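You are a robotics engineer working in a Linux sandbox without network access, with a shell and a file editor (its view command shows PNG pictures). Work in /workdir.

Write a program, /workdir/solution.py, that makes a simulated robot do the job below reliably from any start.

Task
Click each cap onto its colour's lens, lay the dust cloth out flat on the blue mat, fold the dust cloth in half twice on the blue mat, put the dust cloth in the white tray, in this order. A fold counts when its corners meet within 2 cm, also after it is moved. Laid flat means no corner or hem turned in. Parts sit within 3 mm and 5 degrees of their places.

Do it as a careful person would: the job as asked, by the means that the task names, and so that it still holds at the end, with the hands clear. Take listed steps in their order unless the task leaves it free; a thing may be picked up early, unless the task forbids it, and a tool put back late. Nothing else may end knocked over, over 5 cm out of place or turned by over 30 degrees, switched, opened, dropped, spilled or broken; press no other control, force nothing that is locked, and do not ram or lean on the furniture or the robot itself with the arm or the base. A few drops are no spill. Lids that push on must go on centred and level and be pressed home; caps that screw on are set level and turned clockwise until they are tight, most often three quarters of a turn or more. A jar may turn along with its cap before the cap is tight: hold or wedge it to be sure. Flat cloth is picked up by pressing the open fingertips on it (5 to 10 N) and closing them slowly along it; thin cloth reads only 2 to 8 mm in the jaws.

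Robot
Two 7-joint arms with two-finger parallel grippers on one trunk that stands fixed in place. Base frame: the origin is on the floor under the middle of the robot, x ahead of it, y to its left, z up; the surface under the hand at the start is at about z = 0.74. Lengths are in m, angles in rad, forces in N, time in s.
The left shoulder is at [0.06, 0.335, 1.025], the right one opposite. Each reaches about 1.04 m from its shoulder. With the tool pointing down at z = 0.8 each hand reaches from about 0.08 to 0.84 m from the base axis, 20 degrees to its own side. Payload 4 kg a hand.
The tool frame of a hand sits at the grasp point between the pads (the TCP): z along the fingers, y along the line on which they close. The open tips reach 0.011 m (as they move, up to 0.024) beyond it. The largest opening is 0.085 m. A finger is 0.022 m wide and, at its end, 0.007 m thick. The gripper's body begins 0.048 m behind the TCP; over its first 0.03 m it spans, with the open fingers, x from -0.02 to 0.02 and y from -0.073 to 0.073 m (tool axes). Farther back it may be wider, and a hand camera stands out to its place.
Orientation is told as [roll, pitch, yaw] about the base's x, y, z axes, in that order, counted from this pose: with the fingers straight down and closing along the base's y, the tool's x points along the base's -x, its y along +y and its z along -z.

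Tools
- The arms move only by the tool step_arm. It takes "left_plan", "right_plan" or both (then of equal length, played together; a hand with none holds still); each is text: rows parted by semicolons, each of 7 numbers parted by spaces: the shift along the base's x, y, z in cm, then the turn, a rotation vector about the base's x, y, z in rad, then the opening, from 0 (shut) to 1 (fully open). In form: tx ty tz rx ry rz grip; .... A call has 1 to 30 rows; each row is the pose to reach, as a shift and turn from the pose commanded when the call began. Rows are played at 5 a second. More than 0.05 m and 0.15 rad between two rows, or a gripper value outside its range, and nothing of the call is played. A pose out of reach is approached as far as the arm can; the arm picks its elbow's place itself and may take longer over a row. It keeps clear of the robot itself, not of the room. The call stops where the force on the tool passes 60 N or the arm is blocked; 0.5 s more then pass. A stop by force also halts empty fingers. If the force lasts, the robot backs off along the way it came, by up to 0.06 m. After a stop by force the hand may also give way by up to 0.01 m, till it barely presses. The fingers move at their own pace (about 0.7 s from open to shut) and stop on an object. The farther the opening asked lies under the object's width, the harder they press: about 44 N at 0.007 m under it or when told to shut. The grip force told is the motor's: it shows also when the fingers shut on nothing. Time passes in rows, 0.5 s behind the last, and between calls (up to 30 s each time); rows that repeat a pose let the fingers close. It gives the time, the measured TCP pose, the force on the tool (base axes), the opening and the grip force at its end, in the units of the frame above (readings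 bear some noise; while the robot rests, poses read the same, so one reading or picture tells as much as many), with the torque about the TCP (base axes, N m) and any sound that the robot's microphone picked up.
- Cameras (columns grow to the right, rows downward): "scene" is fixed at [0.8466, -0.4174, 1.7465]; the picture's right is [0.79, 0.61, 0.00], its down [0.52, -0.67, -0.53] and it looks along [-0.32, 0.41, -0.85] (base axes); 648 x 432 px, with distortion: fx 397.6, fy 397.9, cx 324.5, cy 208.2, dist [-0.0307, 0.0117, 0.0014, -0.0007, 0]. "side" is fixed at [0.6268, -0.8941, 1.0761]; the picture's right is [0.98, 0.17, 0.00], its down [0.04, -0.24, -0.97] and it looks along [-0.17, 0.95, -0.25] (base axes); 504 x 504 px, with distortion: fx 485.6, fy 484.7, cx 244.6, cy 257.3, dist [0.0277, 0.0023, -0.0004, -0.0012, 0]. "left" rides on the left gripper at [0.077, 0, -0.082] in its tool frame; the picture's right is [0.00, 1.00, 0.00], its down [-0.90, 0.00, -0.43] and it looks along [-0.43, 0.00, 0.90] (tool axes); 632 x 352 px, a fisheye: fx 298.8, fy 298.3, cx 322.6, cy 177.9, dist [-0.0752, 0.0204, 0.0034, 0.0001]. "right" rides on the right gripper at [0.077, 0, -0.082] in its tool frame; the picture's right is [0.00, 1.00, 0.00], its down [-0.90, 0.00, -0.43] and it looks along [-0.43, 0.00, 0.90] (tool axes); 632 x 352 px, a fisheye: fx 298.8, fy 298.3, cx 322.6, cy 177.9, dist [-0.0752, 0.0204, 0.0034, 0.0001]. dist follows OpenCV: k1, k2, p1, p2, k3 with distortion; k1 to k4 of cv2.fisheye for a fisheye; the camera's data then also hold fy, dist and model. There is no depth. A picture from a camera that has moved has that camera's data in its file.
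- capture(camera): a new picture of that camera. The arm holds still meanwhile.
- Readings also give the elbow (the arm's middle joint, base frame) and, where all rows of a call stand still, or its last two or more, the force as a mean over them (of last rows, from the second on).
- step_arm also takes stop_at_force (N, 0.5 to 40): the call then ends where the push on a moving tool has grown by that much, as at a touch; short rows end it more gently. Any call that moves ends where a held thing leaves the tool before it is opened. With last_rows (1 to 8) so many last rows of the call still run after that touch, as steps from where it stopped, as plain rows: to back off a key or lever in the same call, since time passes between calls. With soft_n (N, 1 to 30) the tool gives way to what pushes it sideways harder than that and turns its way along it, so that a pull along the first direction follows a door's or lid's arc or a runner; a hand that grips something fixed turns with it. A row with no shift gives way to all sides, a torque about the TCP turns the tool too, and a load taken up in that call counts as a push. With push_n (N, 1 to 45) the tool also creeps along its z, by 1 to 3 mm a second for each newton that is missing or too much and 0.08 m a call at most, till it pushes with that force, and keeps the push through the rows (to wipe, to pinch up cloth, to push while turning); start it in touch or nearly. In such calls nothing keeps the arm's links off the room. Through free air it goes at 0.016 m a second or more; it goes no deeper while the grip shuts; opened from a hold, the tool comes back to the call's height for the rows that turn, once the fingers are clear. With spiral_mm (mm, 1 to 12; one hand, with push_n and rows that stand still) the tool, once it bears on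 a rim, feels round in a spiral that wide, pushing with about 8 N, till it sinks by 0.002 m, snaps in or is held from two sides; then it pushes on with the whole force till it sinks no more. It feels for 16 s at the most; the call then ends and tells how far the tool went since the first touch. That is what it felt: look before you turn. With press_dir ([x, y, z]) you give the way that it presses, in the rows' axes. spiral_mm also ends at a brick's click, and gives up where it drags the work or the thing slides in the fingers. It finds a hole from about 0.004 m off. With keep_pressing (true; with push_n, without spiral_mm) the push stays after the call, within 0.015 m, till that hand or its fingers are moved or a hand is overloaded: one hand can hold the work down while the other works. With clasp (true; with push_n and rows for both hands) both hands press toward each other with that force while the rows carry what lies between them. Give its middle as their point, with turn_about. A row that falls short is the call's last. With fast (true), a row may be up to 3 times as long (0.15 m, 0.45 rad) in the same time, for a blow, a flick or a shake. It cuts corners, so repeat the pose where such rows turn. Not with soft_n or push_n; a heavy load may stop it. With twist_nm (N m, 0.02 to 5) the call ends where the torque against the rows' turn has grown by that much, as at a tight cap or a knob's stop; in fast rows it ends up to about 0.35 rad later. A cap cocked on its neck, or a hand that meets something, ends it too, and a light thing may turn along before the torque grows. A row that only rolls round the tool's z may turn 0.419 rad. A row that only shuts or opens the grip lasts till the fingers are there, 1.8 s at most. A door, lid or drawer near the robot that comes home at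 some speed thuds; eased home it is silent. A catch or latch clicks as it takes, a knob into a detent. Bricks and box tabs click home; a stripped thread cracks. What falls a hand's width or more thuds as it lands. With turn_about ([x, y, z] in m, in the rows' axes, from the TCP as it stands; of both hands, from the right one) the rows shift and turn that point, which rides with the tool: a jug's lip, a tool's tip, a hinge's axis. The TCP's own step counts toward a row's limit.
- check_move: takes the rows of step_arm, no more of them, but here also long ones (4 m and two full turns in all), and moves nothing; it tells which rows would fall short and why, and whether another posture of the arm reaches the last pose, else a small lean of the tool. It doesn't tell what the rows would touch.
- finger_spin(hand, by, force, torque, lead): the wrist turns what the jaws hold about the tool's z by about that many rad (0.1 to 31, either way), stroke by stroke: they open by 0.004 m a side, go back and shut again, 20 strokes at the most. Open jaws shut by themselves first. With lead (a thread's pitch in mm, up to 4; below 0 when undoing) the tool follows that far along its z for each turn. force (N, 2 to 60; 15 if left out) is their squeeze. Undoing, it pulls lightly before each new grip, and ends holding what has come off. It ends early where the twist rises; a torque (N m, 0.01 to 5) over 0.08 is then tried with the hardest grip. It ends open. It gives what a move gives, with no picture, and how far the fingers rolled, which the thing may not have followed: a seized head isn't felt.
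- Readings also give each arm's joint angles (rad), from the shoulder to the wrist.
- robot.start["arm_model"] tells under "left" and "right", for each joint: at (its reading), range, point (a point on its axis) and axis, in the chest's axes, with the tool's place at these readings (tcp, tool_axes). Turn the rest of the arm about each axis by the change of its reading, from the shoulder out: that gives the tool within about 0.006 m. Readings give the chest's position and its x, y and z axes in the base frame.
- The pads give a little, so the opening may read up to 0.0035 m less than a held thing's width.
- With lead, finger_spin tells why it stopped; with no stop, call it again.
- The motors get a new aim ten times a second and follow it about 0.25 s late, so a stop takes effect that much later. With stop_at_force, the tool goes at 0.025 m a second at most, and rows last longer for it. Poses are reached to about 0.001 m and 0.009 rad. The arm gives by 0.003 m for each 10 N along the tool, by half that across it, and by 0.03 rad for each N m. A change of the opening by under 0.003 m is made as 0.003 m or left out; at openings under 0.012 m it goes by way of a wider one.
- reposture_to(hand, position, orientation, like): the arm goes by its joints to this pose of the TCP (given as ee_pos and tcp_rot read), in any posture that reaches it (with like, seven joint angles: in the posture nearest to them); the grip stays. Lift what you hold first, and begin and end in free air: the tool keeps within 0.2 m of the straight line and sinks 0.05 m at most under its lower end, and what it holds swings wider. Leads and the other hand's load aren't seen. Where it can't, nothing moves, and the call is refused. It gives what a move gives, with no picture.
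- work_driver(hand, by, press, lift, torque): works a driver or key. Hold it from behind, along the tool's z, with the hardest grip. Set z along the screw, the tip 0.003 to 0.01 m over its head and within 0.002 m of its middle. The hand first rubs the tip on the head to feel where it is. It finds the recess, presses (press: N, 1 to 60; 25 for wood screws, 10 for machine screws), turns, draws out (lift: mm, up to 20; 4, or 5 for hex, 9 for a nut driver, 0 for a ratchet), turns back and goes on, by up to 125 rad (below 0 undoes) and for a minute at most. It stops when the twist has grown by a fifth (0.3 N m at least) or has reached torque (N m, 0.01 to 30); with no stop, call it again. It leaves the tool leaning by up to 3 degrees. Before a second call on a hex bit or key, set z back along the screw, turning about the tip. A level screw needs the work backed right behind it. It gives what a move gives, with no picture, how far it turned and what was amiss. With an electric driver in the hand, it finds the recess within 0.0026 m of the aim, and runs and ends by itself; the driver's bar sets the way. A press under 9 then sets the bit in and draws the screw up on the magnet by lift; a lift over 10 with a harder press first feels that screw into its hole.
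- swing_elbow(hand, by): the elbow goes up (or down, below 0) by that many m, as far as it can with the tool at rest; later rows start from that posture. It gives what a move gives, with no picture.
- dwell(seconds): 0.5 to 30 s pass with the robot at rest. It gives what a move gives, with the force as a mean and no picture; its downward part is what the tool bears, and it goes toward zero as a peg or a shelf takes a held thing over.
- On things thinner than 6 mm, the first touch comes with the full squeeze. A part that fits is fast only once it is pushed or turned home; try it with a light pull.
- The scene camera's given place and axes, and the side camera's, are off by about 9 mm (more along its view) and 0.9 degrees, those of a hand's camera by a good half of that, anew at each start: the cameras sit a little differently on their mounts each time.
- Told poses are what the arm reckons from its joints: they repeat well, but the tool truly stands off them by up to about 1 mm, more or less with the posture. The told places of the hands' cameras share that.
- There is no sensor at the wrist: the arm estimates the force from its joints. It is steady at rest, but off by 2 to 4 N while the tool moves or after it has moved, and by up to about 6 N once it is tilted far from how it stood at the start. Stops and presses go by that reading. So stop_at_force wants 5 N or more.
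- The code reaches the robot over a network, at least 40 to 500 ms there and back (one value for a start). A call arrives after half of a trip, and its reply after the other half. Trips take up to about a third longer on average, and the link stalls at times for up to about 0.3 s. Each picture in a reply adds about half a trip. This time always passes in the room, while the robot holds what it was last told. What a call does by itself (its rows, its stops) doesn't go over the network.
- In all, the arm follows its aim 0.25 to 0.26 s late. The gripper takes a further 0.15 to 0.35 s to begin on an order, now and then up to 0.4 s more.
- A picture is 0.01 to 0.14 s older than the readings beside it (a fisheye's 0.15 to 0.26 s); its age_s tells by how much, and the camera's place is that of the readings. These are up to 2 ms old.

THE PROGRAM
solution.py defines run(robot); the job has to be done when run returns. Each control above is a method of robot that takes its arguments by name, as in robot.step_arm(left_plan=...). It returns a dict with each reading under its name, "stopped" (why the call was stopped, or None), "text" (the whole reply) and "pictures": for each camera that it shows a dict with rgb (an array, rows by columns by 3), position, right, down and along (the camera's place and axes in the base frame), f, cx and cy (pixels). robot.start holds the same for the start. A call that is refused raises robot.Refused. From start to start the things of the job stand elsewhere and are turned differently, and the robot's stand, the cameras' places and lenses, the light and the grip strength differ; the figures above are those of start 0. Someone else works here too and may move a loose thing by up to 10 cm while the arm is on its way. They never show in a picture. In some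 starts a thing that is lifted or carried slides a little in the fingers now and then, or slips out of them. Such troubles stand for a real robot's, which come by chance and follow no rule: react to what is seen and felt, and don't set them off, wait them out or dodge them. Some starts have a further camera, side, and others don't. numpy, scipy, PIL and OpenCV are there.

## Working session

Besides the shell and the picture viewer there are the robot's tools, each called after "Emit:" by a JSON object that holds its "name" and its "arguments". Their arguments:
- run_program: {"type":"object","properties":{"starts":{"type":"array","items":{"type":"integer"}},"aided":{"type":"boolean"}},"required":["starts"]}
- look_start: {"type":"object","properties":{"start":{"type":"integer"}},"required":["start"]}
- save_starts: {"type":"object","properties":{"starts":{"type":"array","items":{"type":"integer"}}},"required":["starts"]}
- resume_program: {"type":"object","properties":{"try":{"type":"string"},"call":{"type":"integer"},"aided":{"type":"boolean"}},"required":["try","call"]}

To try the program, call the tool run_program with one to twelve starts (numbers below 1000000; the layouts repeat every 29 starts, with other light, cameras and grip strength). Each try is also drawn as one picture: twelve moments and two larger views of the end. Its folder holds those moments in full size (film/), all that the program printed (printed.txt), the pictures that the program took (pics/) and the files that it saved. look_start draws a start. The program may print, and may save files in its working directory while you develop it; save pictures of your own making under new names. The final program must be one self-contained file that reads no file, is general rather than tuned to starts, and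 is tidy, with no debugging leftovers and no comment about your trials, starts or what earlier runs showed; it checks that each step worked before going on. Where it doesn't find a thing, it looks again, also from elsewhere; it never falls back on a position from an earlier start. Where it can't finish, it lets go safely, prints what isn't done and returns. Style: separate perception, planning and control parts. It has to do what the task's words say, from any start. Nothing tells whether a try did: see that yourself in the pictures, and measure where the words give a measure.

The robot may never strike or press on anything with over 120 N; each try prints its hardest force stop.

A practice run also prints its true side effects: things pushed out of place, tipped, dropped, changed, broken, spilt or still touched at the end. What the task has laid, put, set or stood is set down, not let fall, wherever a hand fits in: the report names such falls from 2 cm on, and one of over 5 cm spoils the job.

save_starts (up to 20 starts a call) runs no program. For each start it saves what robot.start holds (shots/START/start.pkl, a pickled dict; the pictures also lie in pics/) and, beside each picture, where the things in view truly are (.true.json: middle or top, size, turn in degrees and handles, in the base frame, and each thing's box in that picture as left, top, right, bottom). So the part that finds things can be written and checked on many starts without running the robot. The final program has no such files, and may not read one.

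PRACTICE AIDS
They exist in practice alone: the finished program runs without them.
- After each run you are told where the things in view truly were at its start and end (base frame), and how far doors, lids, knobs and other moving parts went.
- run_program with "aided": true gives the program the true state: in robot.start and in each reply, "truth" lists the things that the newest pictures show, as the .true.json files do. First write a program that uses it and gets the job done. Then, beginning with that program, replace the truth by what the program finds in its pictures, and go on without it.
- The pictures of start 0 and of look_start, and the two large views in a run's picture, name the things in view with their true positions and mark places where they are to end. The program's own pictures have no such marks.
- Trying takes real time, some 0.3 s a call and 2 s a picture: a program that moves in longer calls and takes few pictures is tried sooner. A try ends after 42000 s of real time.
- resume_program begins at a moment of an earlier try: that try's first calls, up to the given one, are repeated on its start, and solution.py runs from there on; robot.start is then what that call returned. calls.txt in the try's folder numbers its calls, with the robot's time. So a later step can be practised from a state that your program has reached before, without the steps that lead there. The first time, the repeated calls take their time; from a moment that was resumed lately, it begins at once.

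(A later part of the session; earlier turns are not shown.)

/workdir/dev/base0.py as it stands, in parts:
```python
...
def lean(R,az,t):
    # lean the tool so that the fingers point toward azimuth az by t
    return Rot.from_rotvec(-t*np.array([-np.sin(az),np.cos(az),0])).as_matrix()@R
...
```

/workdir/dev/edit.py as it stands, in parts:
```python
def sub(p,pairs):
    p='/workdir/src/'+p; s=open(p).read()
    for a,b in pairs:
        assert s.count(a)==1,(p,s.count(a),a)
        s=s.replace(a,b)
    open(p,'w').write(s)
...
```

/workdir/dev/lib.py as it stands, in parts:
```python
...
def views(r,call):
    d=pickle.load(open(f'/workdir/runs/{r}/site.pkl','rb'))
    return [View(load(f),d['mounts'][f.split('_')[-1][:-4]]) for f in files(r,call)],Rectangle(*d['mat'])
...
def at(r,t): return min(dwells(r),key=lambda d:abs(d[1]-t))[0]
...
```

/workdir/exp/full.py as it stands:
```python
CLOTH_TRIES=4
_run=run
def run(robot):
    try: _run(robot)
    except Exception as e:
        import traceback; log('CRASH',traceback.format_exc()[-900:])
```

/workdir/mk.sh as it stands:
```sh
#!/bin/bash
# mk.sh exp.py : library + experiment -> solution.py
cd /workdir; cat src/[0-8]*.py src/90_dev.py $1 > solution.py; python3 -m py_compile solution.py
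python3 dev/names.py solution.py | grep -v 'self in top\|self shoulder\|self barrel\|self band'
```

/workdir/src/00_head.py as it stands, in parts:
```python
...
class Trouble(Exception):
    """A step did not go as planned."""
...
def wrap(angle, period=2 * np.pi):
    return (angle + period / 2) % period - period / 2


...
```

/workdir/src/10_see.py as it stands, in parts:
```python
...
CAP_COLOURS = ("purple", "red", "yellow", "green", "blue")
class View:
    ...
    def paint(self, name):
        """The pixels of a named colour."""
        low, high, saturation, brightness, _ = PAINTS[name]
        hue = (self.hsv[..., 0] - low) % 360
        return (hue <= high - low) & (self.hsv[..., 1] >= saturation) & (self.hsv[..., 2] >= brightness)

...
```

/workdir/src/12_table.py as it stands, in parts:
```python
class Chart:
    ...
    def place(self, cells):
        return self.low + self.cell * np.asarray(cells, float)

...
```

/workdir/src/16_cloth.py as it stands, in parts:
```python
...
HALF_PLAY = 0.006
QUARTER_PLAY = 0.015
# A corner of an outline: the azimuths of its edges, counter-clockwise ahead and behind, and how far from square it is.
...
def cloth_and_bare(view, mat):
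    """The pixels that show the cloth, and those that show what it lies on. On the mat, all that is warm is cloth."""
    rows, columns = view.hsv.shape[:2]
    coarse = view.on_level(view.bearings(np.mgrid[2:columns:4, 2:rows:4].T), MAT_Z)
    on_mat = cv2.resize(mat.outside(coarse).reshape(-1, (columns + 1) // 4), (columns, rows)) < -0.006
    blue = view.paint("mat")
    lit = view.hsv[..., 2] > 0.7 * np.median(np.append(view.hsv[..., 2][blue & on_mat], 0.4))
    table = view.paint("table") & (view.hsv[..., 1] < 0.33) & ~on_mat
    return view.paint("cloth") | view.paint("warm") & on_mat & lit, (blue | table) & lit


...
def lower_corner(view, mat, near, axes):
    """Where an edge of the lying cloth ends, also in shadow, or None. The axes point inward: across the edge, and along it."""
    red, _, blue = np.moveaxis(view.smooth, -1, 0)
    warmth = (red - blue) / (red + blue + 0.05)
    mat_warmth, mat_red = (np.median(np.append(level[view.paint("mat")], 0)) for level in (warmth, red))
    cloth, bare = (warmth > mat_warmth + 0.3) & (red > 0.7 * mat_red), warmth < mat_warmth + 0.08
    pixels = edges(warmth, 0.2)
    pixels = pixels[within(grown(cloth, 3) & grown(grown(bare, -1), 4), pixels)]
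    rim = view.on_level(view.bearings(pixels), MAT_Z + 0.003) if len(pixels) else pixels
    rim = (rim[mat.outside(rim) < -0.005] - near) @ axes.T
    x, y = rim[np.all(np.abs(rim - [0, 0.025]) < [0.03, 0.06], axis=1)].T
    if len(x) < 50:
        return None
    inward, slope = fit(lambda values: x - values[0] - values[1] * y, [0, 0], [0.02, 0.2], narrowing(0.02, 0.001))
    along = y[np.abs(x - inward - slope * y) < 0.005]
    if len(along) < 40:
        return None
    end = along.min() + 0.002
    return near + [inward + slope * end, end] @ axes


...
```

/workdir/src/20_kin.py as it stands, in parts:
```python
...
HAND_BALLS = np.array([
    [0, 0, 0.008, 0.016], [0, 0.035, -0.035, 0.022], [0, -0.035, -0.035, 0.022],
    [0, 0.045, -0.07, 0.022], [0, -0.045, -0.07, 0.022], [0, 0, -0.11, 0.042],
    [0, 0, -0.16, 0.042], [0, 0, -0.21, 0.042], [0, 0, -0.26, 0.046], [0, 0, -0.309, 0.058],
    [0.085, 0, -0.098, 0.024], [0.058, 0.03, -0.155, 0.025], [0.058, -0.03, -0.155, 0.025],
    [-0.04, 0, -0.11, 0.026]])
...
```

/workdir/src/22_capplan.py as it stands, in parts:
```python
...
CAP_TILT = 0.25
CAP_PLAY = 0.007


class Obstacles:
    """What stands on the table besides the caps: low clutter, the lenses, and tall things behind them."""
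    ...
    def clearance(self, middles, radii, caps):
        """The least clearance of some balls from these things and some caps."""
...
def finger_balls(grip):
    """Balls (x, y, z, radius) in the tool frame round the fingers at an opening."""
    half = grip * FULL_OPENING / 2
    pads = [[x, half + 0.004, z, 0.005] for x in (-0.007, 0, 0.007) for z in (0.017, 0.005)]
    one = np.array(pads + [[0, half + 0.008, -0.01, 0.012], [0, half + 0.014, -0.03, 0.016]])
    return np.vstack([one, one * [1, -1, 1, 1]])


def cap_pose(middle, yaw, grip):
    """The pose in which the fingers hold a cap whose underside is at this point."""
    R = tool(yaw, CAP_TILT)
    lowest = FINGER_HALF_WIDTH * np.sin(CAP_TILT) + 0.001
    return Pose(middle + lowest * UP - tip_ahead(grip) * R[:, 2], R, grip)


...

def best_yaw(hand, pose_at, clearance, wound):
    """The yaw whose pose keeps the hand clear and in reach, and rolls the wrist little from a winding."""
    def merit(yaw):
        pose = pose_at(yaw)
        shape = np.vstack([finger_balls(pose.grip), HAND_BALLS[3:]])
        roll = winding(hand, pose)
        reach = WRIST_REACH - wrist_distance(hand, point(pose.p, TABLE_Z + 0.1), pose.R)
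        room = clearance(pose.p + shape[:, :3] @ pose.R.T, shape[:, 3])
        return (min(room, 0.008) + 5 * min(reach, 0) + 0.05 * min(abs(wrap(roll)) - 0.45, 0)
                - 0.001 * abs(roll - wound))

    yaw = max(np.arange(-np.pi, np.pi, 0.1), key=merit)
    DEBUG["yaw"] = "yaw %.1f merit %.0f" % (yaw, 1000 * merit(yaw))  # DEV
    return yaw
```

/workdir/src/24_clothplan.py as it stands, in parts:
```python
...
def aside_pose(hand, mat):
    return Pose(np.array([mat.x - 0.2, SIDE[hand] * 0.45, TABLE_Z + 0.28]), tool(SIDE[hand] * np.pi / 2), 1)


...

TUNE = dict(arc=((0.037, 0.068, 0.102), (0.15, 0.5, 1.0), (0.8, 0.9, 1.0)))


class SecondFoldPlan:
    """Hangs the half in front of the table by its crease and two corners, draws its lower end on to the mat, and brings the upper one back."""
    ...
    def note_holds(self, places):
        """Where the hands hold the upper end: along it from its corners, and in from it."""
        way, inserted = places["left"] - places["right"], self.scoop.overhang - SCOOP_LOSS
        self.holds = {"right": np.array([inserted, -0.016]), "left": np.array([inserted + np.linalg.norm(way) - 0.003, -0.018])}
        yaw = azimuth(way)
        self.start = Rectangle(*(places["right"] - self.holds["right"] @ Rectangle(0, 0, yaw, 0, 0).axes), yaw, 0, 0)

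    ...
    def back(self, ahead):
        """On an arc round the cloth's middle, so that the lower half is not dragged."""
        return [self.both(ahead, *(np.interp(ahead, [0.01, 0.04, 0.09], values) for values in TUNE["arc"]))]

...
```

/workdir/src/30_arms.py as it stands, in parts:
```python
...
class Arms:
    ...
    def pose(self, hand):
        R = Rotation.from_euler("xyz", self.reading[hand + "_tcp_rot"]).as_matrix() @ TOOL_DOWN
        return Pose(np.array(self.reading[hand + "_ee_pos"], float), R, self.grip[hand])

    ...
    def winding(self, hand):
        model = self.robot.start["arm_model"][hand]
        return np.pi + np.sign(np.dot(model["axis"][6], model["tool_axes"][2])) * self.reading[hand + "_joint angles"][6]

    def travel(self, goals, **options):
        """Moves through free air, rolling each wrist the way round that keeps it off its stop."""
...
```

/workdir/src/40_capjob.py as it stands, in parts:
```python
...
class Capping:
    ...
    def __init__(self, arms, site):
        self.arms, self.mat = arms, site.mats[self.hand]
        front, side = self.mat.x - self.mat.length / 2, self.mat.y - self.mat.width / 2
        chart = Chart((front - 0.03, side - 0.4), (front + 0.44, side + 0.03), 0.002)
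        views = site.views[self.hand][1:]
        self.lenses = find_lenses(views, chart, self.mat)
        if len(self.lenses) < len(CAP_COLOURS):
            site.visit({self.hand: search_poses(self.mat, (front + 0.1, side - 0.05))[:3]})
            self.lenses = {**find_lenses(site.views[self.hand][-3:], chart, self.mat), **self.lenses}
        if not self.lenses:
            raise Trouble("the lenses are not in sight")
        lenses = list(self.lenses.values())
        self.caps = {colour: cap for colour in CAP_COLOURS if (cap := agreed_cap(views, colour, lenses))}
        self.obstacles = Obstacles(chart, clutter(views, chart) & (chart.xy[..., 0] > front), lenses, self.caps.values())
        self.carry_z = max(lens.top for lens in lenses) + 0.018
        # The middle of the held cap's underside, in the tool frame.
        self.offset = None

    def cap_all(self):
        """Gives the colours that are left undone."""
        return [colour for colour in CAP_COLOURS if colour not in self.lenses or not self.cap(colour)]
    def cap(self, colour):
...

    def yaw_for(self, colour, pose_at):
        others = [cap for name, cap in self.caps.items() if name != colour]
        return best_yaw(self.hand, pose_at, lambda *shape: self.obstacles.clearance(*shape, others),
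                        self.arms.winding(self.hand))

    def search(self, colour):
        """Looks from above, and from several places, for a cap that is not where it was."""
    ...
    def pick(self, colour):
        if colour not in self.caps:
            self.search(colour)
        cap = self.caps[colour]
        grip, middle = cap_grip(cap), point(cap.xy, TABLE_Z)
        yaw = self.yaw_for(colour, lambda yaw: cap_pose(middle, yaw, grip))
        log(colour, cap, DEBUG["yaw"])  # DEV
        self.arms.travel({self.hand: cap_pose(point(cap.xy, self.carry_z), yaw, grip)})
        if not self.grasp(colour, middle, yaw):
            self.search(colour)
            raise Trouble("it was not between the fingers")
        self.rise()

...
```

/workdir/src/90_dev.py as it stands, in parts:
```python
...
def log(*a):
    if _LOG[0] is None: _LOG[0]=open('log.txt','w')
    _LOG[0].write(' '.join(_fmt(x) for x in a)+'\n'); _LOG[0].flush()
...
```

```bash
cd /workdir && cat src/50_clothjob.py; cat dev/sum.py; cat dev/lg.sh
```

```text
# ---------------------------------------------------------------------------
# Control: the cloth
# ---------------------------------------------------------------------------

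PLEAT_WIDTHS = (0.00175, 0.0045)
STACK_WIDTHS = (0.0035, 0.008)
CLOTH_TRIES = 12


class ClothWork:
    """Both hands spread the cloth, fold it twice and put it in the tray."""

    def __init__(self, arms, site):
        self.arms, self.site, self.mat = arms, site, site.mat
        self.tray = self.folded = None
        self.folds = 0
        self.spreads = 0
        self.shakes = 0

    def finish(self):
        """Goes on from wherever a trouble has left the cloth; gives the steps that are left undone."""
        for _ in range(CLOTH_TRIES):
            try:
                if self.folds < 2:
                    self.fold_again(self.fold_once(*self.lay_flat()))
                self.stow()
                return []
            except Trouble as trouble:
                print(f"cloth: {trouble}")
                log("TROUBLE", trouble); log_cloth(self.arms, "then")  # DEV
                self.let_go()
        return ["folding the cloth"] * (self.folds < 2) + ["putting the cloth in the tray"]

    def lift(self, hands, height):
        self.arms.follow([{hand: pose._replace(p=pose.p + height * UP) for hand in hands if (pose := self.arms.pose(hand))}])

    def rise(self):
        """Lifts the hands that are near the table."""
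        low = [hand for hand in HANDS if self.arms.pose(hand).p[2] < TABLE_Z + 0.12]
        if low:
            self.lift(low, 0.07)

    def slip_off(self, hand):
        """Opens a hand and draws it back along its fingers."""
        pose = self.arms.pose(hand)
        pose = pose._replace(grip=max(pose.grip, 0.3))
        back = pose._replace(p=pose.p - 0.045 * pose.R[:, 2])
        self.arms.follow([{hand: pose}, {hand: back}, {hand: back._replace(p=point(back.p, max(back.p[2], TABLE_Z + 0.16)))}])

    def let_go(self):
        """Sets down what the hands hold, and takes them clear, as far as each of these moves succeeds."""
        aloft = [hand for hand in HANDS if self.arms.holds(hand) and tips_of(self.arms.pose(hand))[2] > MAT_Z + 0.05][:1]
        others = sorted((hand for hand in HANDS if hand not in aloft), key=lambda hand: -SIDE[hand] * self.arms.pose(hand).p[1])
        for move, hands in ((self.slip_off, others), (self.step_aside, others), (self.trail, aloft)):
            for hand in hands:
                with suppress(Trouble):
                    move(hand)

    def step_aside(self, hand):
        self.arms.reposture(hand, aside_pose(hand, self.mat))

    def trail(self, hand):
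        self.arms.follow(trailing_way(hand, self.arms.pose(hand), self.mat), step=0.035)
        self.slip_off(hand)
        self.folds = 0

    def carry(self, ways, step):
        """Moves the held cloth, and checks that the hands still have it."""
        self.arms.follow(ways, step=step)
        if not all(self.arms.holds(hand) for hand in ways[0]):
            raise Trouble("it has left the fingers")

    def look_over(self):
        """Lifts both hands over the mat and takes their pictures."""
        self.rise()
        self.arms.travel({hand: overview_pose(hand, self.mat) for hand in HANDS})
        views = self.arms.look(*HANDS)
        log_cloth(self.arms, "overview")  # DEV
        return views

    def overview(self):
        """The cloth's outline; once it has been on its way to the tray, it is looked for there too."""
        views = self.look_over()
        return Outline(views + self.look_at_tray() if self.tray else views, self.mat)

    def press_along(self, strokes, outline, radius):
        """Presses the fingertips on the cloth, if it still lies as it did, and keeps them pressed through some poses."""
        starts = {hand: poses[0] for hand, poses in strokes.items()}
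        self.arms.travel({hand: pose._replace(p=pose.p + 0.046 * UP) for hand, pose in starts.items()})
        self.arms.follow([starts], stop_at_force=15)
        if not all(outline.matches(view, tips_of(pose)[:2], radius) for view, pose in zip(self.arms.look(*starts), starts.values())):
            log(" match", DEBUG["match"])  # DEV
            raise Trouble("it has been moved")
        self.arms.play({hand: [pose._replace(p=pose.p + self.arms.pose(hand).p - poses[0].p) for pose in poses]
                        for hand, poses in strokes.items()}, push_n=9, press_dir=DOWNWARD)

    def pinch(self, nips, outline, radius):
        self.press_along({hand: [nip_pose(nip, 0.004)._replace(grip=share * nip.opening) for share in (1, 1, 0, 0)]
                          for hand, nip in nips.items()}, outline, radius)
        self.lift(nips, 0.025)
        log(" pinch", DEBUG["match"], [rel_near(self.arms, hand) for hand in nips])  # DEV

    def has_pleat(self, hand):
        return PLEAT_WIDTHS[0] < self.arms.width(hand) < PLEAT_WIDTHS[1]

    def unpinch(self, nips):
        """Sets the pleats down and opens the fingers along the cloth, which smooths them out."""
        self.arms.follow([{hand: nip_pose(nip, 0.003)._replace(grip=0) for hand, nip in nips.items()}])
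        self.arms.play({hand: [self.arms.pose(hand)._replace(grip=share * nip.opening) for share in (0, 0, 1)]
                        for hand, nip in nips.items()}, push_n=5, press_dir=DOWNWARD)
        self.lift(nips, 0.04)

    def take_corner(self, hand, corner):
        """Looks at a corner from close by and pinches it, anew after each miss; gives the corner as it was taken."""
        nip = corner_nip(hand, corner)[0]
        for attempt in range(5):
            self.arms.travel({hand: nip_pose(nip, 0.14)._replace(grip=1)})
            outline = Outline(self.arms.look(hand), self.mat)
            was = corner.xy  # DEV
            corner = outline.corner_near(corner.xy, 0.04)
            if corner is None or corner_nip(hand, corner) is None:
                raise Trouble("a corner is not where it was")
            k = true_corners(self.arms, 0); log(" corner", hand, "%.2f" % corner.flaw, "moved", corner.xy - was, "err", k is not None and min(corner.xy - k[:, :2], key=np.linalg.norm))  # DEV
            nip = corner_nip(hand, corner)[0]
            self.pinch({hand: nip}, outline, 0.05)
            if self.has_pleat(hand) or attempt >= 2 and self.arms.holds(hand):
                return corner
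            self.unpinch({hand: nip})
        raise Trouble("the fingers got no hold of a corner")

    def spread(self, corners):
        self.spreads += 1
        if hand_gap(self.arms.pose("left"), nip_pose(corner_nip("right", corners["right"])[0], 0.14)) < 0.1:
            self.arms.travel({"left": aside_pose("left", self.mat)})
        corners["right"] = self.take_corner("right", corners["right"])
        self.arms.follow([{"right": SpreadPlan(corners, self.mat).making_room("right")}])
        corners["left"] = self.take_corner("left", corners["left"])
        plan = SpreadPlan(corners, self.mat)
        self.carry(plan.hang(), 0.04)
        self.arms.follow(plan.lay(), step=0.025)
        log(" laid", [rel_near(self.arms, hand) for hand in HANDS])  # DEV
        self.arms.follow(plan.release(), step=0.012)

    def shake_out(self, outline):
        """Undoes folds and tangles, each time from another side, so that other corners show."""
        hand, nip = loose_end(outline, self.mat, -2.0 + 2.4 * self.shakes)
        self.shakes += 1
        self.arms.travel({other: aside_pose(other, self.mat) for other in HANDS if other != hand})
        self.pinch({hand: nip}, outline, 0.05)
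        if not self.arms.holds(hand):
            raise Trouble("the fingers closed on nothing")
        self.trail(hand)
        self.spreads = 0

    def slide(self, strokes):
        """Presses the shut fingertips on the cloth and slides it over the mat."""
        self.arms.travel({hand: nip_pose(start, 0.05) for hand, (start, _) in strokes.items()})
        self.arms.follow([{hand: nip_pose(start, 0.004) for hand, (start, _) in strokes.items()}])
        self.arms.play({hand: [between(nip_pose(start, 0.004), nip_pose(end, 0.004), share) for share in (0, 0, *np.linspace(0, 1, 11))]
                        for hand, (start, end) in strokes.items()}, push_n=6, press_dir=DOWNWARD)
        log(" slide", [(a.xy, b.xy - a.xy) for a, b in strokes.values()])  # DEV
        self.lift(strokes, 0.03)

    def lay_flat(self):
        """Works on the cloth till it lies flat; gives its outline and its corners."""
        smoothed = 0
        for _ in range(10):
            outline = self.overview()
            corners = outline.flat_corners()
            log("flat?", corners is not None, DEBUG["flat"], "area %.3f" % (outline.area / CLOTH_SIZE.prod()))  # DEV
            if corners is not None and (smoothed or not self.spreads):
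                self.folds = self.spreads = 0
                return outline, corners
            smoothed = smoothed + 1 if outline.area > 0.9 * CLOTH_SIZE.prod() and smoothed < 3 else 0
            if smoothed:
                self.slide(drawing_strokes(outline, self.mat))
            elif self.folds == 0 and self.spreads < 4 and (corners := short_edge(outline.corners())):
                log("spread", DEBUG["pairs"][:3], [k.xy for k in corners.values()])  # DEV
                self.spread(corners)
            else:
                self.shake_out(outline)
        raise Trouble("it does not lie flat")

    def pinch_middles(self, nips, outline):
        """Pinches the middles of edges, and checks that as much cloth lies on either side of each hand."""
        self.pinch(nips, outline, 0.2)
        for view, hand in zip(self.arms.look(*nips), nips):
            off = off_middle(view, self.mat, tips_of(self.arms.pose(hand))[:2], nips[hand].yaw)
            log(" off", hand, off, DEBUG["ends"])  # DEV
            if not self.has_pleat(hand) or off > 0.006:
                self.unpinch(nips)
                raise Trouble("the fingers missed the middle of an edge")

    def fold_once(self, outline, corners):
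        """Leaves the left hand on the crease; gives the rectangle of the halved cloth."""
        plan = FirstFoldPlan(corners, self.mat, self.site.table_edge)
        self.pinch_middles(plan.nips, outline)
        self.folds = 1
        self.carry(plan.hang(), 0.03)
        self.carry(plan.lay(), 0.025)
        self.arms.follow(plan.release(), step=0.03)
        self.lift(["right"], 0.08)
        self.arms.travel({"right": looking_pose(plan.goal.middle - 0.03 * plan.goal.axes[1], FOLD_YAW + np.pi, 0.26)})
        return self.halved(plan.goal)

    def halved(self, goal):
        outline, beyond = Outline(self.arms.look("right"), self.mat), self.site.table_edge + 0.005
        half = outline.sheet(HALF_SIZE, goal, beyond)
        log_cloth(self.arms, "half"); log("half", np.array(half), outline.fits(half, HALF_SIZE, HALF_PLAY, beyond), DEBUG["fits"])  # DEV
        if not outline.fits(half, HALF_SIZE, HALF_PLAY, beyond):
            raise Trouble("the first fold is askew")
        return half

    def scoop_up(self, plan):
        first, *others = plan.approach()
        self.arms.travel(first)
        self.arms.follow(others)
        self.arms.follow(plan.scoop.close(), step=0.006)
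        log(" scoop overhang", plan.scoop.overhang, rel_near(self.arms, plan.scoop.hand))  # DEV

    def fold_again(self, half):
        plan = SecondFoldPlan(half, self.mat, self.site.table_edge)
        self.arms.reposture("right", plan.above_corners(), WRIST_BENT_BACK)
        self.arms.follow(plan.approach())
        self.arms.follow(plan.scoop.close(), step=0.006)
        log(" scoop overhang", plan.scoop.overhang, rel_near(self.arms, plan.scoop.hand))  # DEV
        if not self.has_pleat("right"):
            raise Trouble("the fingers did not get both corners")
        plan.note_holds({hand: tips_of(self.arms.pose(hand))[:2] for hand in HANDS})
        self.carry(plan.hang(), 0.03)
        self.carry(plan.lay(), 0.02)
        for ahead in (0.09, 0.04):
            self.carry(plan.back(ahead), 0.02)
            seen = {hand: lower_corner(view, self.mat, plan.lower[hand], plan.end.axes * [[-SIDE[hand]], [-1]])
                    for hand, view in zip(HANDS, self.arms.look(*HANDS))}
            log_stack(self.arms, "seen " + _fmt([xy if xy is None else xy - plan.lower[hand] for hand, xy in seen.items()]), plan.end)  # DEV
            plan.note_corners(seen)
        DEBUG["end"] = plan.end  # DEV
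        self.arms.follow(plan.land(), step=0.015)
        for hand in ("right", "left"):
            self.arms.follow(plan.release(hand), step=0.03)
        self.folds, self.folded = 2, plan.goal
        self.lift(HANDS, 0.08)

    def quartered(self, outline):
        """The rectangle of the twice folded cloth, turned about as it was last."""
        guess = Rectangle.around(outline.border)
        self.folded = outline.sheet(QUARTER_SIZE, guess._replace(yaw=self.folded.yaw + wrap(guess.yaw - self.folded.yaw, np.pi / 2)))
        log("folded", np.array(self.folded), "area %.3f" % (4 * outline.area / np.prod(CLOTH_SIZE)), outline.fits(self.folded, QUARTER_SIZE, QUARTER_PLAY), DEBUG["fits"])  # DEV
        if not outline.fits(self.folded, QUARTER_SIZE, QUARTER_PLAY):
            self.folds = 1
            raise Trouble("the second fold is askew")
        return self.folded

    def note_tray(self, hand, view, least):
        """Keeps the tray's place if a view confirms at least that share of its outline; tells whether it does."""
        tray, confirmed = find_tray(view, self.site.mats[hand])
        log("tray", hand, tray and np.array(tray), confirmed, truth(self.arms.reading).get("white tray", {}).get("top"))  # DEV
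        if confirmed >= least:
            self.tray = tray
        return confirmed >= least

    def look_at_tray(self):
        """Views of the tray: the left hand's, and the right one's too where that is not enough to tell its place."""
        views = []
        for hand, other in (HANDS, HANDS[::-1]):
            self.arms.travel({other: aside_pose(other, self.mat)})
            self.arms.travel({hand: tray_poses(self.mat)[hand]})
            views += self.arms.look(hand)
            if self.note_tray(hand, views[-1], 0.7):
                break
        if self.tray is None:
            raise Trouble("the tray is not in sight")
        self.arms.travel({"right": aside_pose("right", self.mat)})
        return views

    def shift(self, stroke, outline):
        self.press_along(stroke, outline, 0.15)
        self.lift(stroke, 0.06)

    def lay_in_tray(self, folded, outline):
        plan = StowPlan(folded, self.site.table_edge)
        gaps(self.arms, "before", folded.yaw)  # DEV
        self.shift(plan.to_edge(), outline)
        self.folded = plan.goal
        gaps(self.arms, "drawn", STOW_YAW); log_stack(self.arms, "at", Rectangle(*plan.goal.corners[3], STOW_YAW, 0, 0))  # DEV
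        self.scoop_up(plan)
        gaps(self.arms, "scooped", STOW_YAW)  # DEV
        if not STACK_WIDTHS[0] < self.arms.width("left") < STACK_WIDTHS[1]:
            raise Trouble("the fingers did not get all four corners")
        self.carry(plan.hang() + plan.carry(self.tray), 0.035)
        self.note_tray("left", self.arms.look("left")[0], 0.5)
        self.carry(plan.lay(self.tray), 0.025)
        self.arms.follow(plan.release(self.tray))
        self.rise()

    def stow(self):
        """Goes on till the cloth is seen folded and all inside the tray."""
        views = self.look_over()
        log_stack(self.arms, "released", DEBUG["end"])  # DEV
        views += self.look_at_tray()
        for _ in range(4):
            outline = Outline(views, self.mat)
            folded = self.quartered(outline)
            gaps(self.arms, "stow", self.tray.yaw); log("in tray", self.tray.outside(outline.border).max())  # DEV
            if self.tray.outside(outline.border).max() < -0.003:
                return
            if self.tray.outside(folded.middle) < 0:
                self.shift(shifting(folded, self.tray, folded.axes @ (self.tray.middle - folded.middle) / 2), outline)
            else:
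                self.lay_in_tray(folded, outline)
            views = self.look_at_tray()
        raise Trouble("it is not all inside the tray")
import sys,re,glob
for d in sorted(glob.glob(f'/workdir/runs/{sys.argv[1]}_start*')):
    t=open(d+'/log.txt').read(); g=lambda p: re.findall(p,t)
    print(d.split('start')[-1].rjust(3),'caps',*g(r'CAPS (.*)'),'| spreads',len(g(r'\nspread')),'slides',len(g(r' slide ')),'| half',*g(r'CLOTH half.*\] (\d\d:.*) open'),'| before',*g(r'before (.*) w'),'| end',*g(r'  stow (.*) w')[-1:],'|',*g(r'DONE (.*)'),*g(r'(CRASH)'))
    tr=g(r'TROUBLE (.*)')
    if tr: print('      ','; '.join(f'{x} x{tr.count(x)}' for x in dict.fromkeys(tr)))
#!/bin/bash
# lg.sh run [grep-v pattern]
for d in /workdir/runs/$1_start*; do echo "== ${d##*start}"; grep -v "${2:-^$}" $d/log.txt | cut -c1-${3:-200}; done
```

```bash
cd /workdir && ls dev runs | tr '\n' ' ' | cut -c1-2500; echo; cat dev/edit.py; ls runs/122_start10/pics | tail -30 | tr '\n' ' '; grep -n "TROUBLE\|folded\|tray" runs/122_start10/log.txt | cut -c1-200 | head
```

```text
dev: base0.py cam.py colors.py edit.py film.py ik.py last.py last3.sh layouts.py lg.sh lib.py masks.py names.py orth.py ov.py pick.py strip.py sum.py t1.py t2.py t3.py t4.py t5.py t_b2.py t_bot.py t_bundle.py t_c.py t_cal.py t_cor.py t_fit.py t_flat.py t_hover.py t_lens.py t_mat.py t_plan.py t_res.py t_res2.py t_scene.py t_sp.py t_tray.py t_tray0.py t_w.py top.py zoom.py  runs: 003_start0 004_start0 005_start0 006_start0 007_start0 008_start0 009_start0 010_start0 011_start0 012_start0 013_start0 014_start0 015_start0 016_start0 017_start0 018_start0 019_start0 020_start0 021_start0 022_start0 023_start0 024_start0 025_start0 026_start0 027_start0 028_start0 029_start0 030_start0 031_start0 032_start0 033_start0 034_start0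 035_start0 036_start0 037_start0 038_start0 039_start0 040_start0 040_start1 040_start10 040_start11 040_start2 040_start3 040_start4 040_start5 040_start6 040_start7 040_start8 040_start9 041_start0 041_start1 041_start10 041_start11 041_start14 041_start16 041_start2 041_start3 041_start30 041_start5 041_start7 041_start8 042_start0 043_start0 044_start0 045_start1 045_start11 045_start16 045_start7 046_start1 046_start11 046_start16 047_start0 047_start10 047_start12 047_start14 047_start18 047_start20 047_start25 047_start3 047_start7 048_start0 048_start12 048_start14 048_start18 048_start20 048_start25 048_start3 048_start7 049_start0 049_start1 049_start12 049_start14 049_start18 049_start20 049_start25 049_start3 049_start7 049_start9 050_start0 050_start1 050_start12 050_start14 050_start20 050_start3 050_start7 050_start9 051_start3 052_start3 053_start3 054_start3 055_start3 056_start3 057_start3 058_start3 059_start3 060_start3 061_start3 062_start3 063_start3 064_start3 065_start3 066_start3 067_start3 068_start3 069_start3 070_start3 071_start3 072_start0 072_start10 072_start11 072_start2 072_start4 072_start5 072_start6 072_start8 073_start4 074_start0 074_start11 074_start13 074_start17 074_start21 074_start4 074_start6 074_start8 075_start21 076_start4 077_start6 078_start21 079_start13 080_start17 081_start13 082_start21 083_start0 083_start11 083_start17 083_start21 083_start6 083_start8 084_start6 085_start8 086_start0 086_start11 086_start13 086_start17 086_start21 086_start4 086_start6 086_start8 087_start11 088_start13 089_start1 089_start14 089_start19 089_start7 090_start17 091_start10 091_start12 091_start15 091_start16 091_start18 091_start2 091_start3 091_start5 091_start9 092_start9 093_start12 094_start12 0

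def sub(p,pairs):
    p='/workdir/src/'+p; s=open(p).read()
    for a,b in pairs:
        assert s.count(a)==1,(p,s.count(a),a)
        s=s.replace(a,b)
    open(p,'w').write(s)
def swap(p,first,until,new):
    """replace from the text `first` up to (not including) `until`"""
    p='/workdir/src/'+p; s=open(p).read(); assert s.count(first)==1,(s.count(first),first)
    a=s.index(first); b=s.index(until,a+1) if until else len(s); open(p,'w').write(s[:a]+new+s[b:])
599_left.json 599_left.png 607_left.json 607_left.png 608_right.json 608_right.png 612_left.json 612_left.png 616_right.json 616_right.png 620_right.json 620_right.png 624_right.json 624_right.png 631_left.json 631_left.png 635_left.json 635_left.png 644_left.json 644_left.png 645_right.json 645_right.png 649_left.json 649_left.png 653_right.json 653_right.png 657_right.json 657_right.png 662_right.json 662_right.png 60:tray left [674 490 -0.0 265 215] 0.0000 None
61:tray right [603 394 14.8 266 215] 1.0000 None
62:folded [556 -23 492 199 150] area 1.055 True ([0.0 1.3] [-3.0 -1.5 0.3 8.3 13.6] 884)
64:in tray 0.4170
70:tray left None 0 None
71:tray left [674 490 -0.0 265 215] 0.0000 None
72:tray right [603 394 15.6 266 214] 1.0000 None
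73:folded [596 409 -3.1 196 166] area 1.117 False ([-3.1 17.0] [-6.4 -4.7 0.2 4.8 7.8] 634)
74:TROUBLE the second fold is askew
79:tray left [674 490 -0.0 265 215] 0.0000 None
```

```bash
cd /workdir && sed -n 56,80p runs/122_start10/log.txt | cut -c1-220; cat dev/lib.py | head -40; grep -n "capture" runs/122_start10/calls.txt | sed -n 50,72p
```

```text
  rot 4 moved [-1.2 3.5] [-1.9 3.0] [10.0 10.3] [9.3 19.7] [-1.0 0.3]
  released [4.0 3.3] [2.0 -2.5] [3.9 1.0] [5.2 -0.8]
straighten 363.0000 [-0.225, 0.801, -1.025, 0.897, 0.45, 1.59, 1.04]
 CLOTH overview t365 [503 -127 743] [504 -133 749] 10:9 20:4 21:5 30:5 31:5 32:2 open 0.27 top 0.765
tray left [674 490 -0.0 265 215] 0.0000 None
tray right [603 394 14.8 266 215] 1.0000 None
folded [556 -23 492 199 150] area 1.055 True ([0.0 1.3] [-3.0 -1.5 0.3 8.3 13.6] 884)
   stow [0.9 -6.0] [1.0 -2.0] [3.0 -3.0] max 9 w85.1
in tray 0.4170
   before [-2.0 -5.8] [-0.1 -2.2] [1.2 -4.1] max 9 w85.1
   drawn [-2.5 -3.4] [0.3 -2.0] [1.4 -2.8] max 6 w59.1
  at [7.3 8.6] [4.8 5.2] [7.6 6.6] [8.7 5.8]
 scoop overhang 0.0233 (l c0 w4.8 [26 2.0 -19.6])
   scooped [-1.7 -2.3] [0.1 -1.0] [1.3 -1.8] max 8 w4.8
tray left None 0 None
tray left [674 490 -0.0 265 215] 0.0000 None
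tray right [603 394 15.6 266 214] 1.0000 None
folded [596 409 -3.1 196 166] area 1.117 False ([-3.1 17.0] [-6.4 -4.7 0.2 4.8 7.8] 634)
TROUBLE the second fold is askew
 CLOTH then t444 [497 331 745] [498 328 751] 10:7 20:6 21:4 30:5 31:4 32:2 open 0.26 top 0.768
straighten 447.4000 [-0.984, 0.557, -1.143, 1.534, 0.515, 1.381, 1.37]
straighten 449.6000 [-0.981, 0.557, -1.138, 1.532, 0.511, 1.381, 1.374]
 CLOTH overview t453 [497 331 745] [498 328 751] 10:7 20:6 21:4 30:5 31:4 32:2 open 0.26 top 0.768
tray left [674 490 -0.0 265 215] 0.0000 None
tray right [603 394 17.8 266 215] 1.0000 None
import sys,glob,json,pickle; sys.path.insert(0,'/workdir/dev'); sys.path.insert(0,'/workdir')
from cam import load; from layouts import things; from montage import montage
for _f in sorted(glob.glob('/workdir/src/[0-8]*.py')): exec(compile(open(_f).read(),_f,'exec'))
def files(r,call):
    """pictures taken by the captures that follow this dwell call"""
    r='/workdir/runs/'+r; L=[l.split() for l in open(r+'/calls.txt') if len(l.split())>3 and l.split()[0].isdigit()]
    caps=[int(l[0]) for l in L if l[3]=='capture']; fs=[f for f in sorted(glob.glob(r+'/pics/*.png')) if not f.split('/')[-1].startswith('000')]
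    caps=caps[len(caps)-len(fs):]; out=[]; k=call+1
    while k in caps: out.append(fs[caps.index(k)]); k+=1
    return out
def views(r,call):
    d=pickle.load(open(f'/workdir/runs/{r}/site.pkl','rb'))
    return [View(load(f),d['mounts'][f.split('_')[-1][:-4]]) for f in files(r,call)],Rectangle(*d['mat'])
def dwells(r):
    return [(int(l.split()[0]),float(l.split()[1])) for l in open(f'/workdir/runs/{r}/calls.txt') if len(l.split())>3 and l.split()[3]=='dwell']
def at(r,t): return min(dwells(r),key=lambda d:abs(d[1]-t))[0]
def crop(v,xy,h,size=330,z=0.748):
    P=v.project(np.array([[xy[0]+i*h,xy[1]+j*h,z] for i in(-1,1) for j in(-1,1)])); c=v.project(np.array([xy[0],xy[1],z])); n=int(np.ptp(P,axis=0).max())
    return cv2.resize(cv2.getRectSubPix(v.rgb[:,:,::-1].copy(),(n,n),tuple(map(float,c))),(size,size),interpolation=cv2.INTER_CUBIC)
225:225 393.0 s capture
233:233 417.1 s capture
240:240 430.1 s capture
244:244 438.3 s capture
252:252 453.4 s capture
253:253 453.5 s capture
257:257 459.6 s capture
261:261 469.0 s capture
267:267 482.4 s capture
275:275 506.8 s capture
276:276 506.9 s capture
280:280 513.1 s capture
284:284 522.5 s capture
290:290 536.7 s capture
298:298 554.7 s capture
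299:299 554.8 s capture
303:303 560.4 s capture
307:307 569.3 s capture
313:313 582.7 s capture
320:320 601.2 s capture
321:321 601.3 s capture
325:325 607.6 s capture
329:329 616.6 s capture
```

```bash
cd /workdir/dev && cat > t6.py <<'E'
from lib import *
r='122_start10'
vs=[]
for t in (430,438.2):
    v,mat=views(r,at(r,t)); vs+=v
ims=[]
for v in vs:
    c,b=cloth_and_bare(v,mat); im=v.rgb.copy(); o=im.copy(); o[c]=(255,0,0); o[b&~c]=(0,255,0); ims.append(np.hstack([im,o]))
cv2.imwrite('../v/a.png',np.vstack(ims)[...,::-1])
E
python3 t6.py
```

```text
(no output)
```

View /workdir/v/a.png

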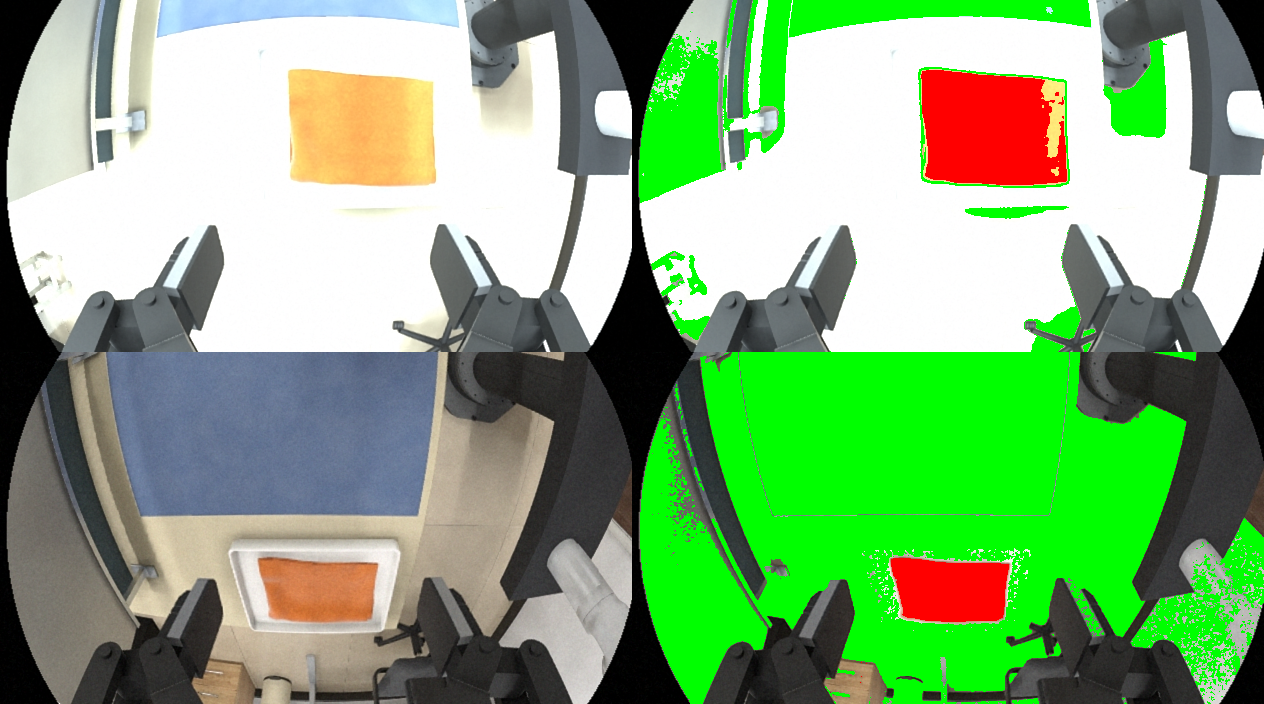

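```bash
cd /workdir/dev && cp -r ../src ../src_bak_159 && python3 - <<'E'
from edit import *
sub('16_cloth.py',[
('''    table = view.paint("table") & (view.hsv[..., 1] < 0.33) & ~on_mat
''','''    table = (view.paint("table") | (view.hsv[..., 2] > 0.97)) & (view.hsv[..., 1] < 0.33) & ~on_mat
'''),
('QUARTER_PLAY = 0.015','QUARTER_PLAY = 0.02'),
('np.abs(rim - [0, 0.025]) < [0.03, 0.06]','np.abs(rim - [0, 0.02]) < [0.035, 0.065]')])
sub('50_clothjob.py',[
('''        """Views of the tray: the left hand's, and the right one's too where that is not enough to tell its place."""''',
 '''        """The left hand's view of the tray; the right one looks too where that is not enough to tell its place."""'''),
('''        self.arms.travel({"right": aside_pose("right", self.mat)})
        return views
''','''        self.arms.travel({"right": aside_pose("right", self.mat)})
        return views[:1]
''')])
sub('22_capplan.py',[
('''CAP_PLAY = 0.007
''','''CAP_PLAY = 0.007
# Balls (x, y, z, radius) in the tool frame along the camera's view of what lies between the fingers.
SIGHT_BALLS = np.array([[0.023, 0, -0.016, 0.012], [0.035, 0, -0.03, 0.01], [0.046, 0, -0.044, 0.008]])
'''),
('''def best_yaw(hand, pose_at, clearance, wound):
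    """The yaw whose pose keeps the hand clear and in reach, and rolls the wrist little from a winding."""
''','''def best_yaw(hand, pose_at, clearance, wound, failed=()):
    """The yaw whose pose is clear, in reach and in sight, unlike those that failed, and rolls the wrist little from a winding."""
'''),
('''        shape = np.vstack([finger_balls(pose.grip), HAND_BALLS[3:]])
''',''),
('''        room = clearance(pose.p + shape[:, :3] @ pose.R.T, shape[:, 3])
        return (min(room, 0.008) + 5 * min(reach, 0) + 0.05 * min(abs(wrap(roll)) - 0.45, 0)
                - 0.001 * abs(roll - wound))
''','''        room, sight = (clearance(pose.p + shape[:, :3] @ pose.R.T, shape[:, 3])
                       for shape in (np.vstack([finger_balls(pose.grip), HAND_BALLS[3:]]), SIGHT_BALLS))
        repeats = sum(abs(wrap(yaw - other)) < 0.7 for other in failed)
        return (min(room, 0.008) + 0.4 * min(sight, 0.002) - 0.004 * repeats + 5 * min(reach, 0)
                + 0.05 * min(abs(wrap(roll)) - 0.45, 0) - 0.0006 * abs(roll - wound))
''')])
sub('40_capjob.py',[
('''        self.offset = None

''','''        self.offset = None
        self.failed_yaws = {colour: [] for colour in CAP_COLOURS}

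'''),
('''    def yaw_for(self, colour, pose_at):''','''    def yaw_for(self, colour, pose_at, failed=()):'''),
('''                        self.arms.winding(self.hand))

    def search''','''                        self.arms.winding(self.hand), failed)

    def search'''),
('''        yaw = self.yaw_for(colour, lambda yaw: cap_pose(middle, yaw, grip))
        log(colour''','''        yaw = self.yaw_for(colour, lambda yaw: cap_pose(middle, yaw, grip), self.failed_yaws[colour])
        log(colour'''),
('''            self.search(colour)
            raise Trouble("it was not between the fingers")
''','''            self.search(colour)
            if np.linalg.norm(self.caps[colour].xy - cap.xy) < 0.005:
                self.failed_yaws[colour].append(yaw)
            raise Trouble("it was not between the fingers")
''')])
sub('24_clothplan.py',[
('''TUNE = dict(arc=((0.037, 0.068, 0.102), (0.15, 0.5, 1.0), (0.8, 0.9, 1.0)))


''','''# The upper end's way back over the lower half: how far ahead, height, roll and lean.
RETURN_ARC = np.array([[0.01, 0.037, 0.15, 0.8], [0.04, 0.068, 0.5, 0.9], [0.09, 0.102, 1.0, 1.0]])


'''),
('''*(np.interp(ahead, [0.01, 0.04, 0.09], values) for values in TUNE["arc"]))]''','''*(np.interp(ahead, RETURN_ARC[:, 0], values) for values in RETURN_ARC.T[1:]))]'''),
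('np.array([inserted, -0.016]), "left": np.array([inserted + np.linalg.norm(way) - 0.003, -0.018])','np.array([inserted, -0.014]), "left": np.array([inserted + np.linalg.norm(way) - 0.003, -0.016])')])
E
cd /workdir; sed -i '/TUNE/d' exp/a3.py; grep -n "released\|seen" runs/157_start26/log.txt runs/158_start23/log.txt | cut -c1-220; ./mk.sh exp/full.py
```

```text
runs/157_start26/log.txt:6:  seen ([19.7 -28] [2.1 -27]) [-27 -2.1] [7.5 -99] [9.5 -98] [-24 -1.1]
runs/157_start26/log.txt:7:  seen ([0.4 -3.5] [-24 4.8]) [-0.8 22] [9.2 -45] [11.9 -42] [2.1 23]
runs/157_start26/log.txt:9:  released [-4.2 2.3] [-2.4 -1.4] [0.8 -1.7] [-0.3 3.1]
runs/158_start23/log.txt:6:  seen ([-1.0 -1.1] [-4.6 -1.5]) [-0.4 6.7] [9.6 -98] [11.6 -98] [1.6 4.7]
runs/158_start23/log.txt:7:  seen ([1.1 -0.3] [-0.9 0.5]) [1.1 3.1] [7.9 -45] [10.9 -43] [3.1 1.1]
runs/158_start23/log.txt:9:  released [0.5 4.1] [-2.4 1.1] [-0.3 -0.9] [2.6 2.2]
```

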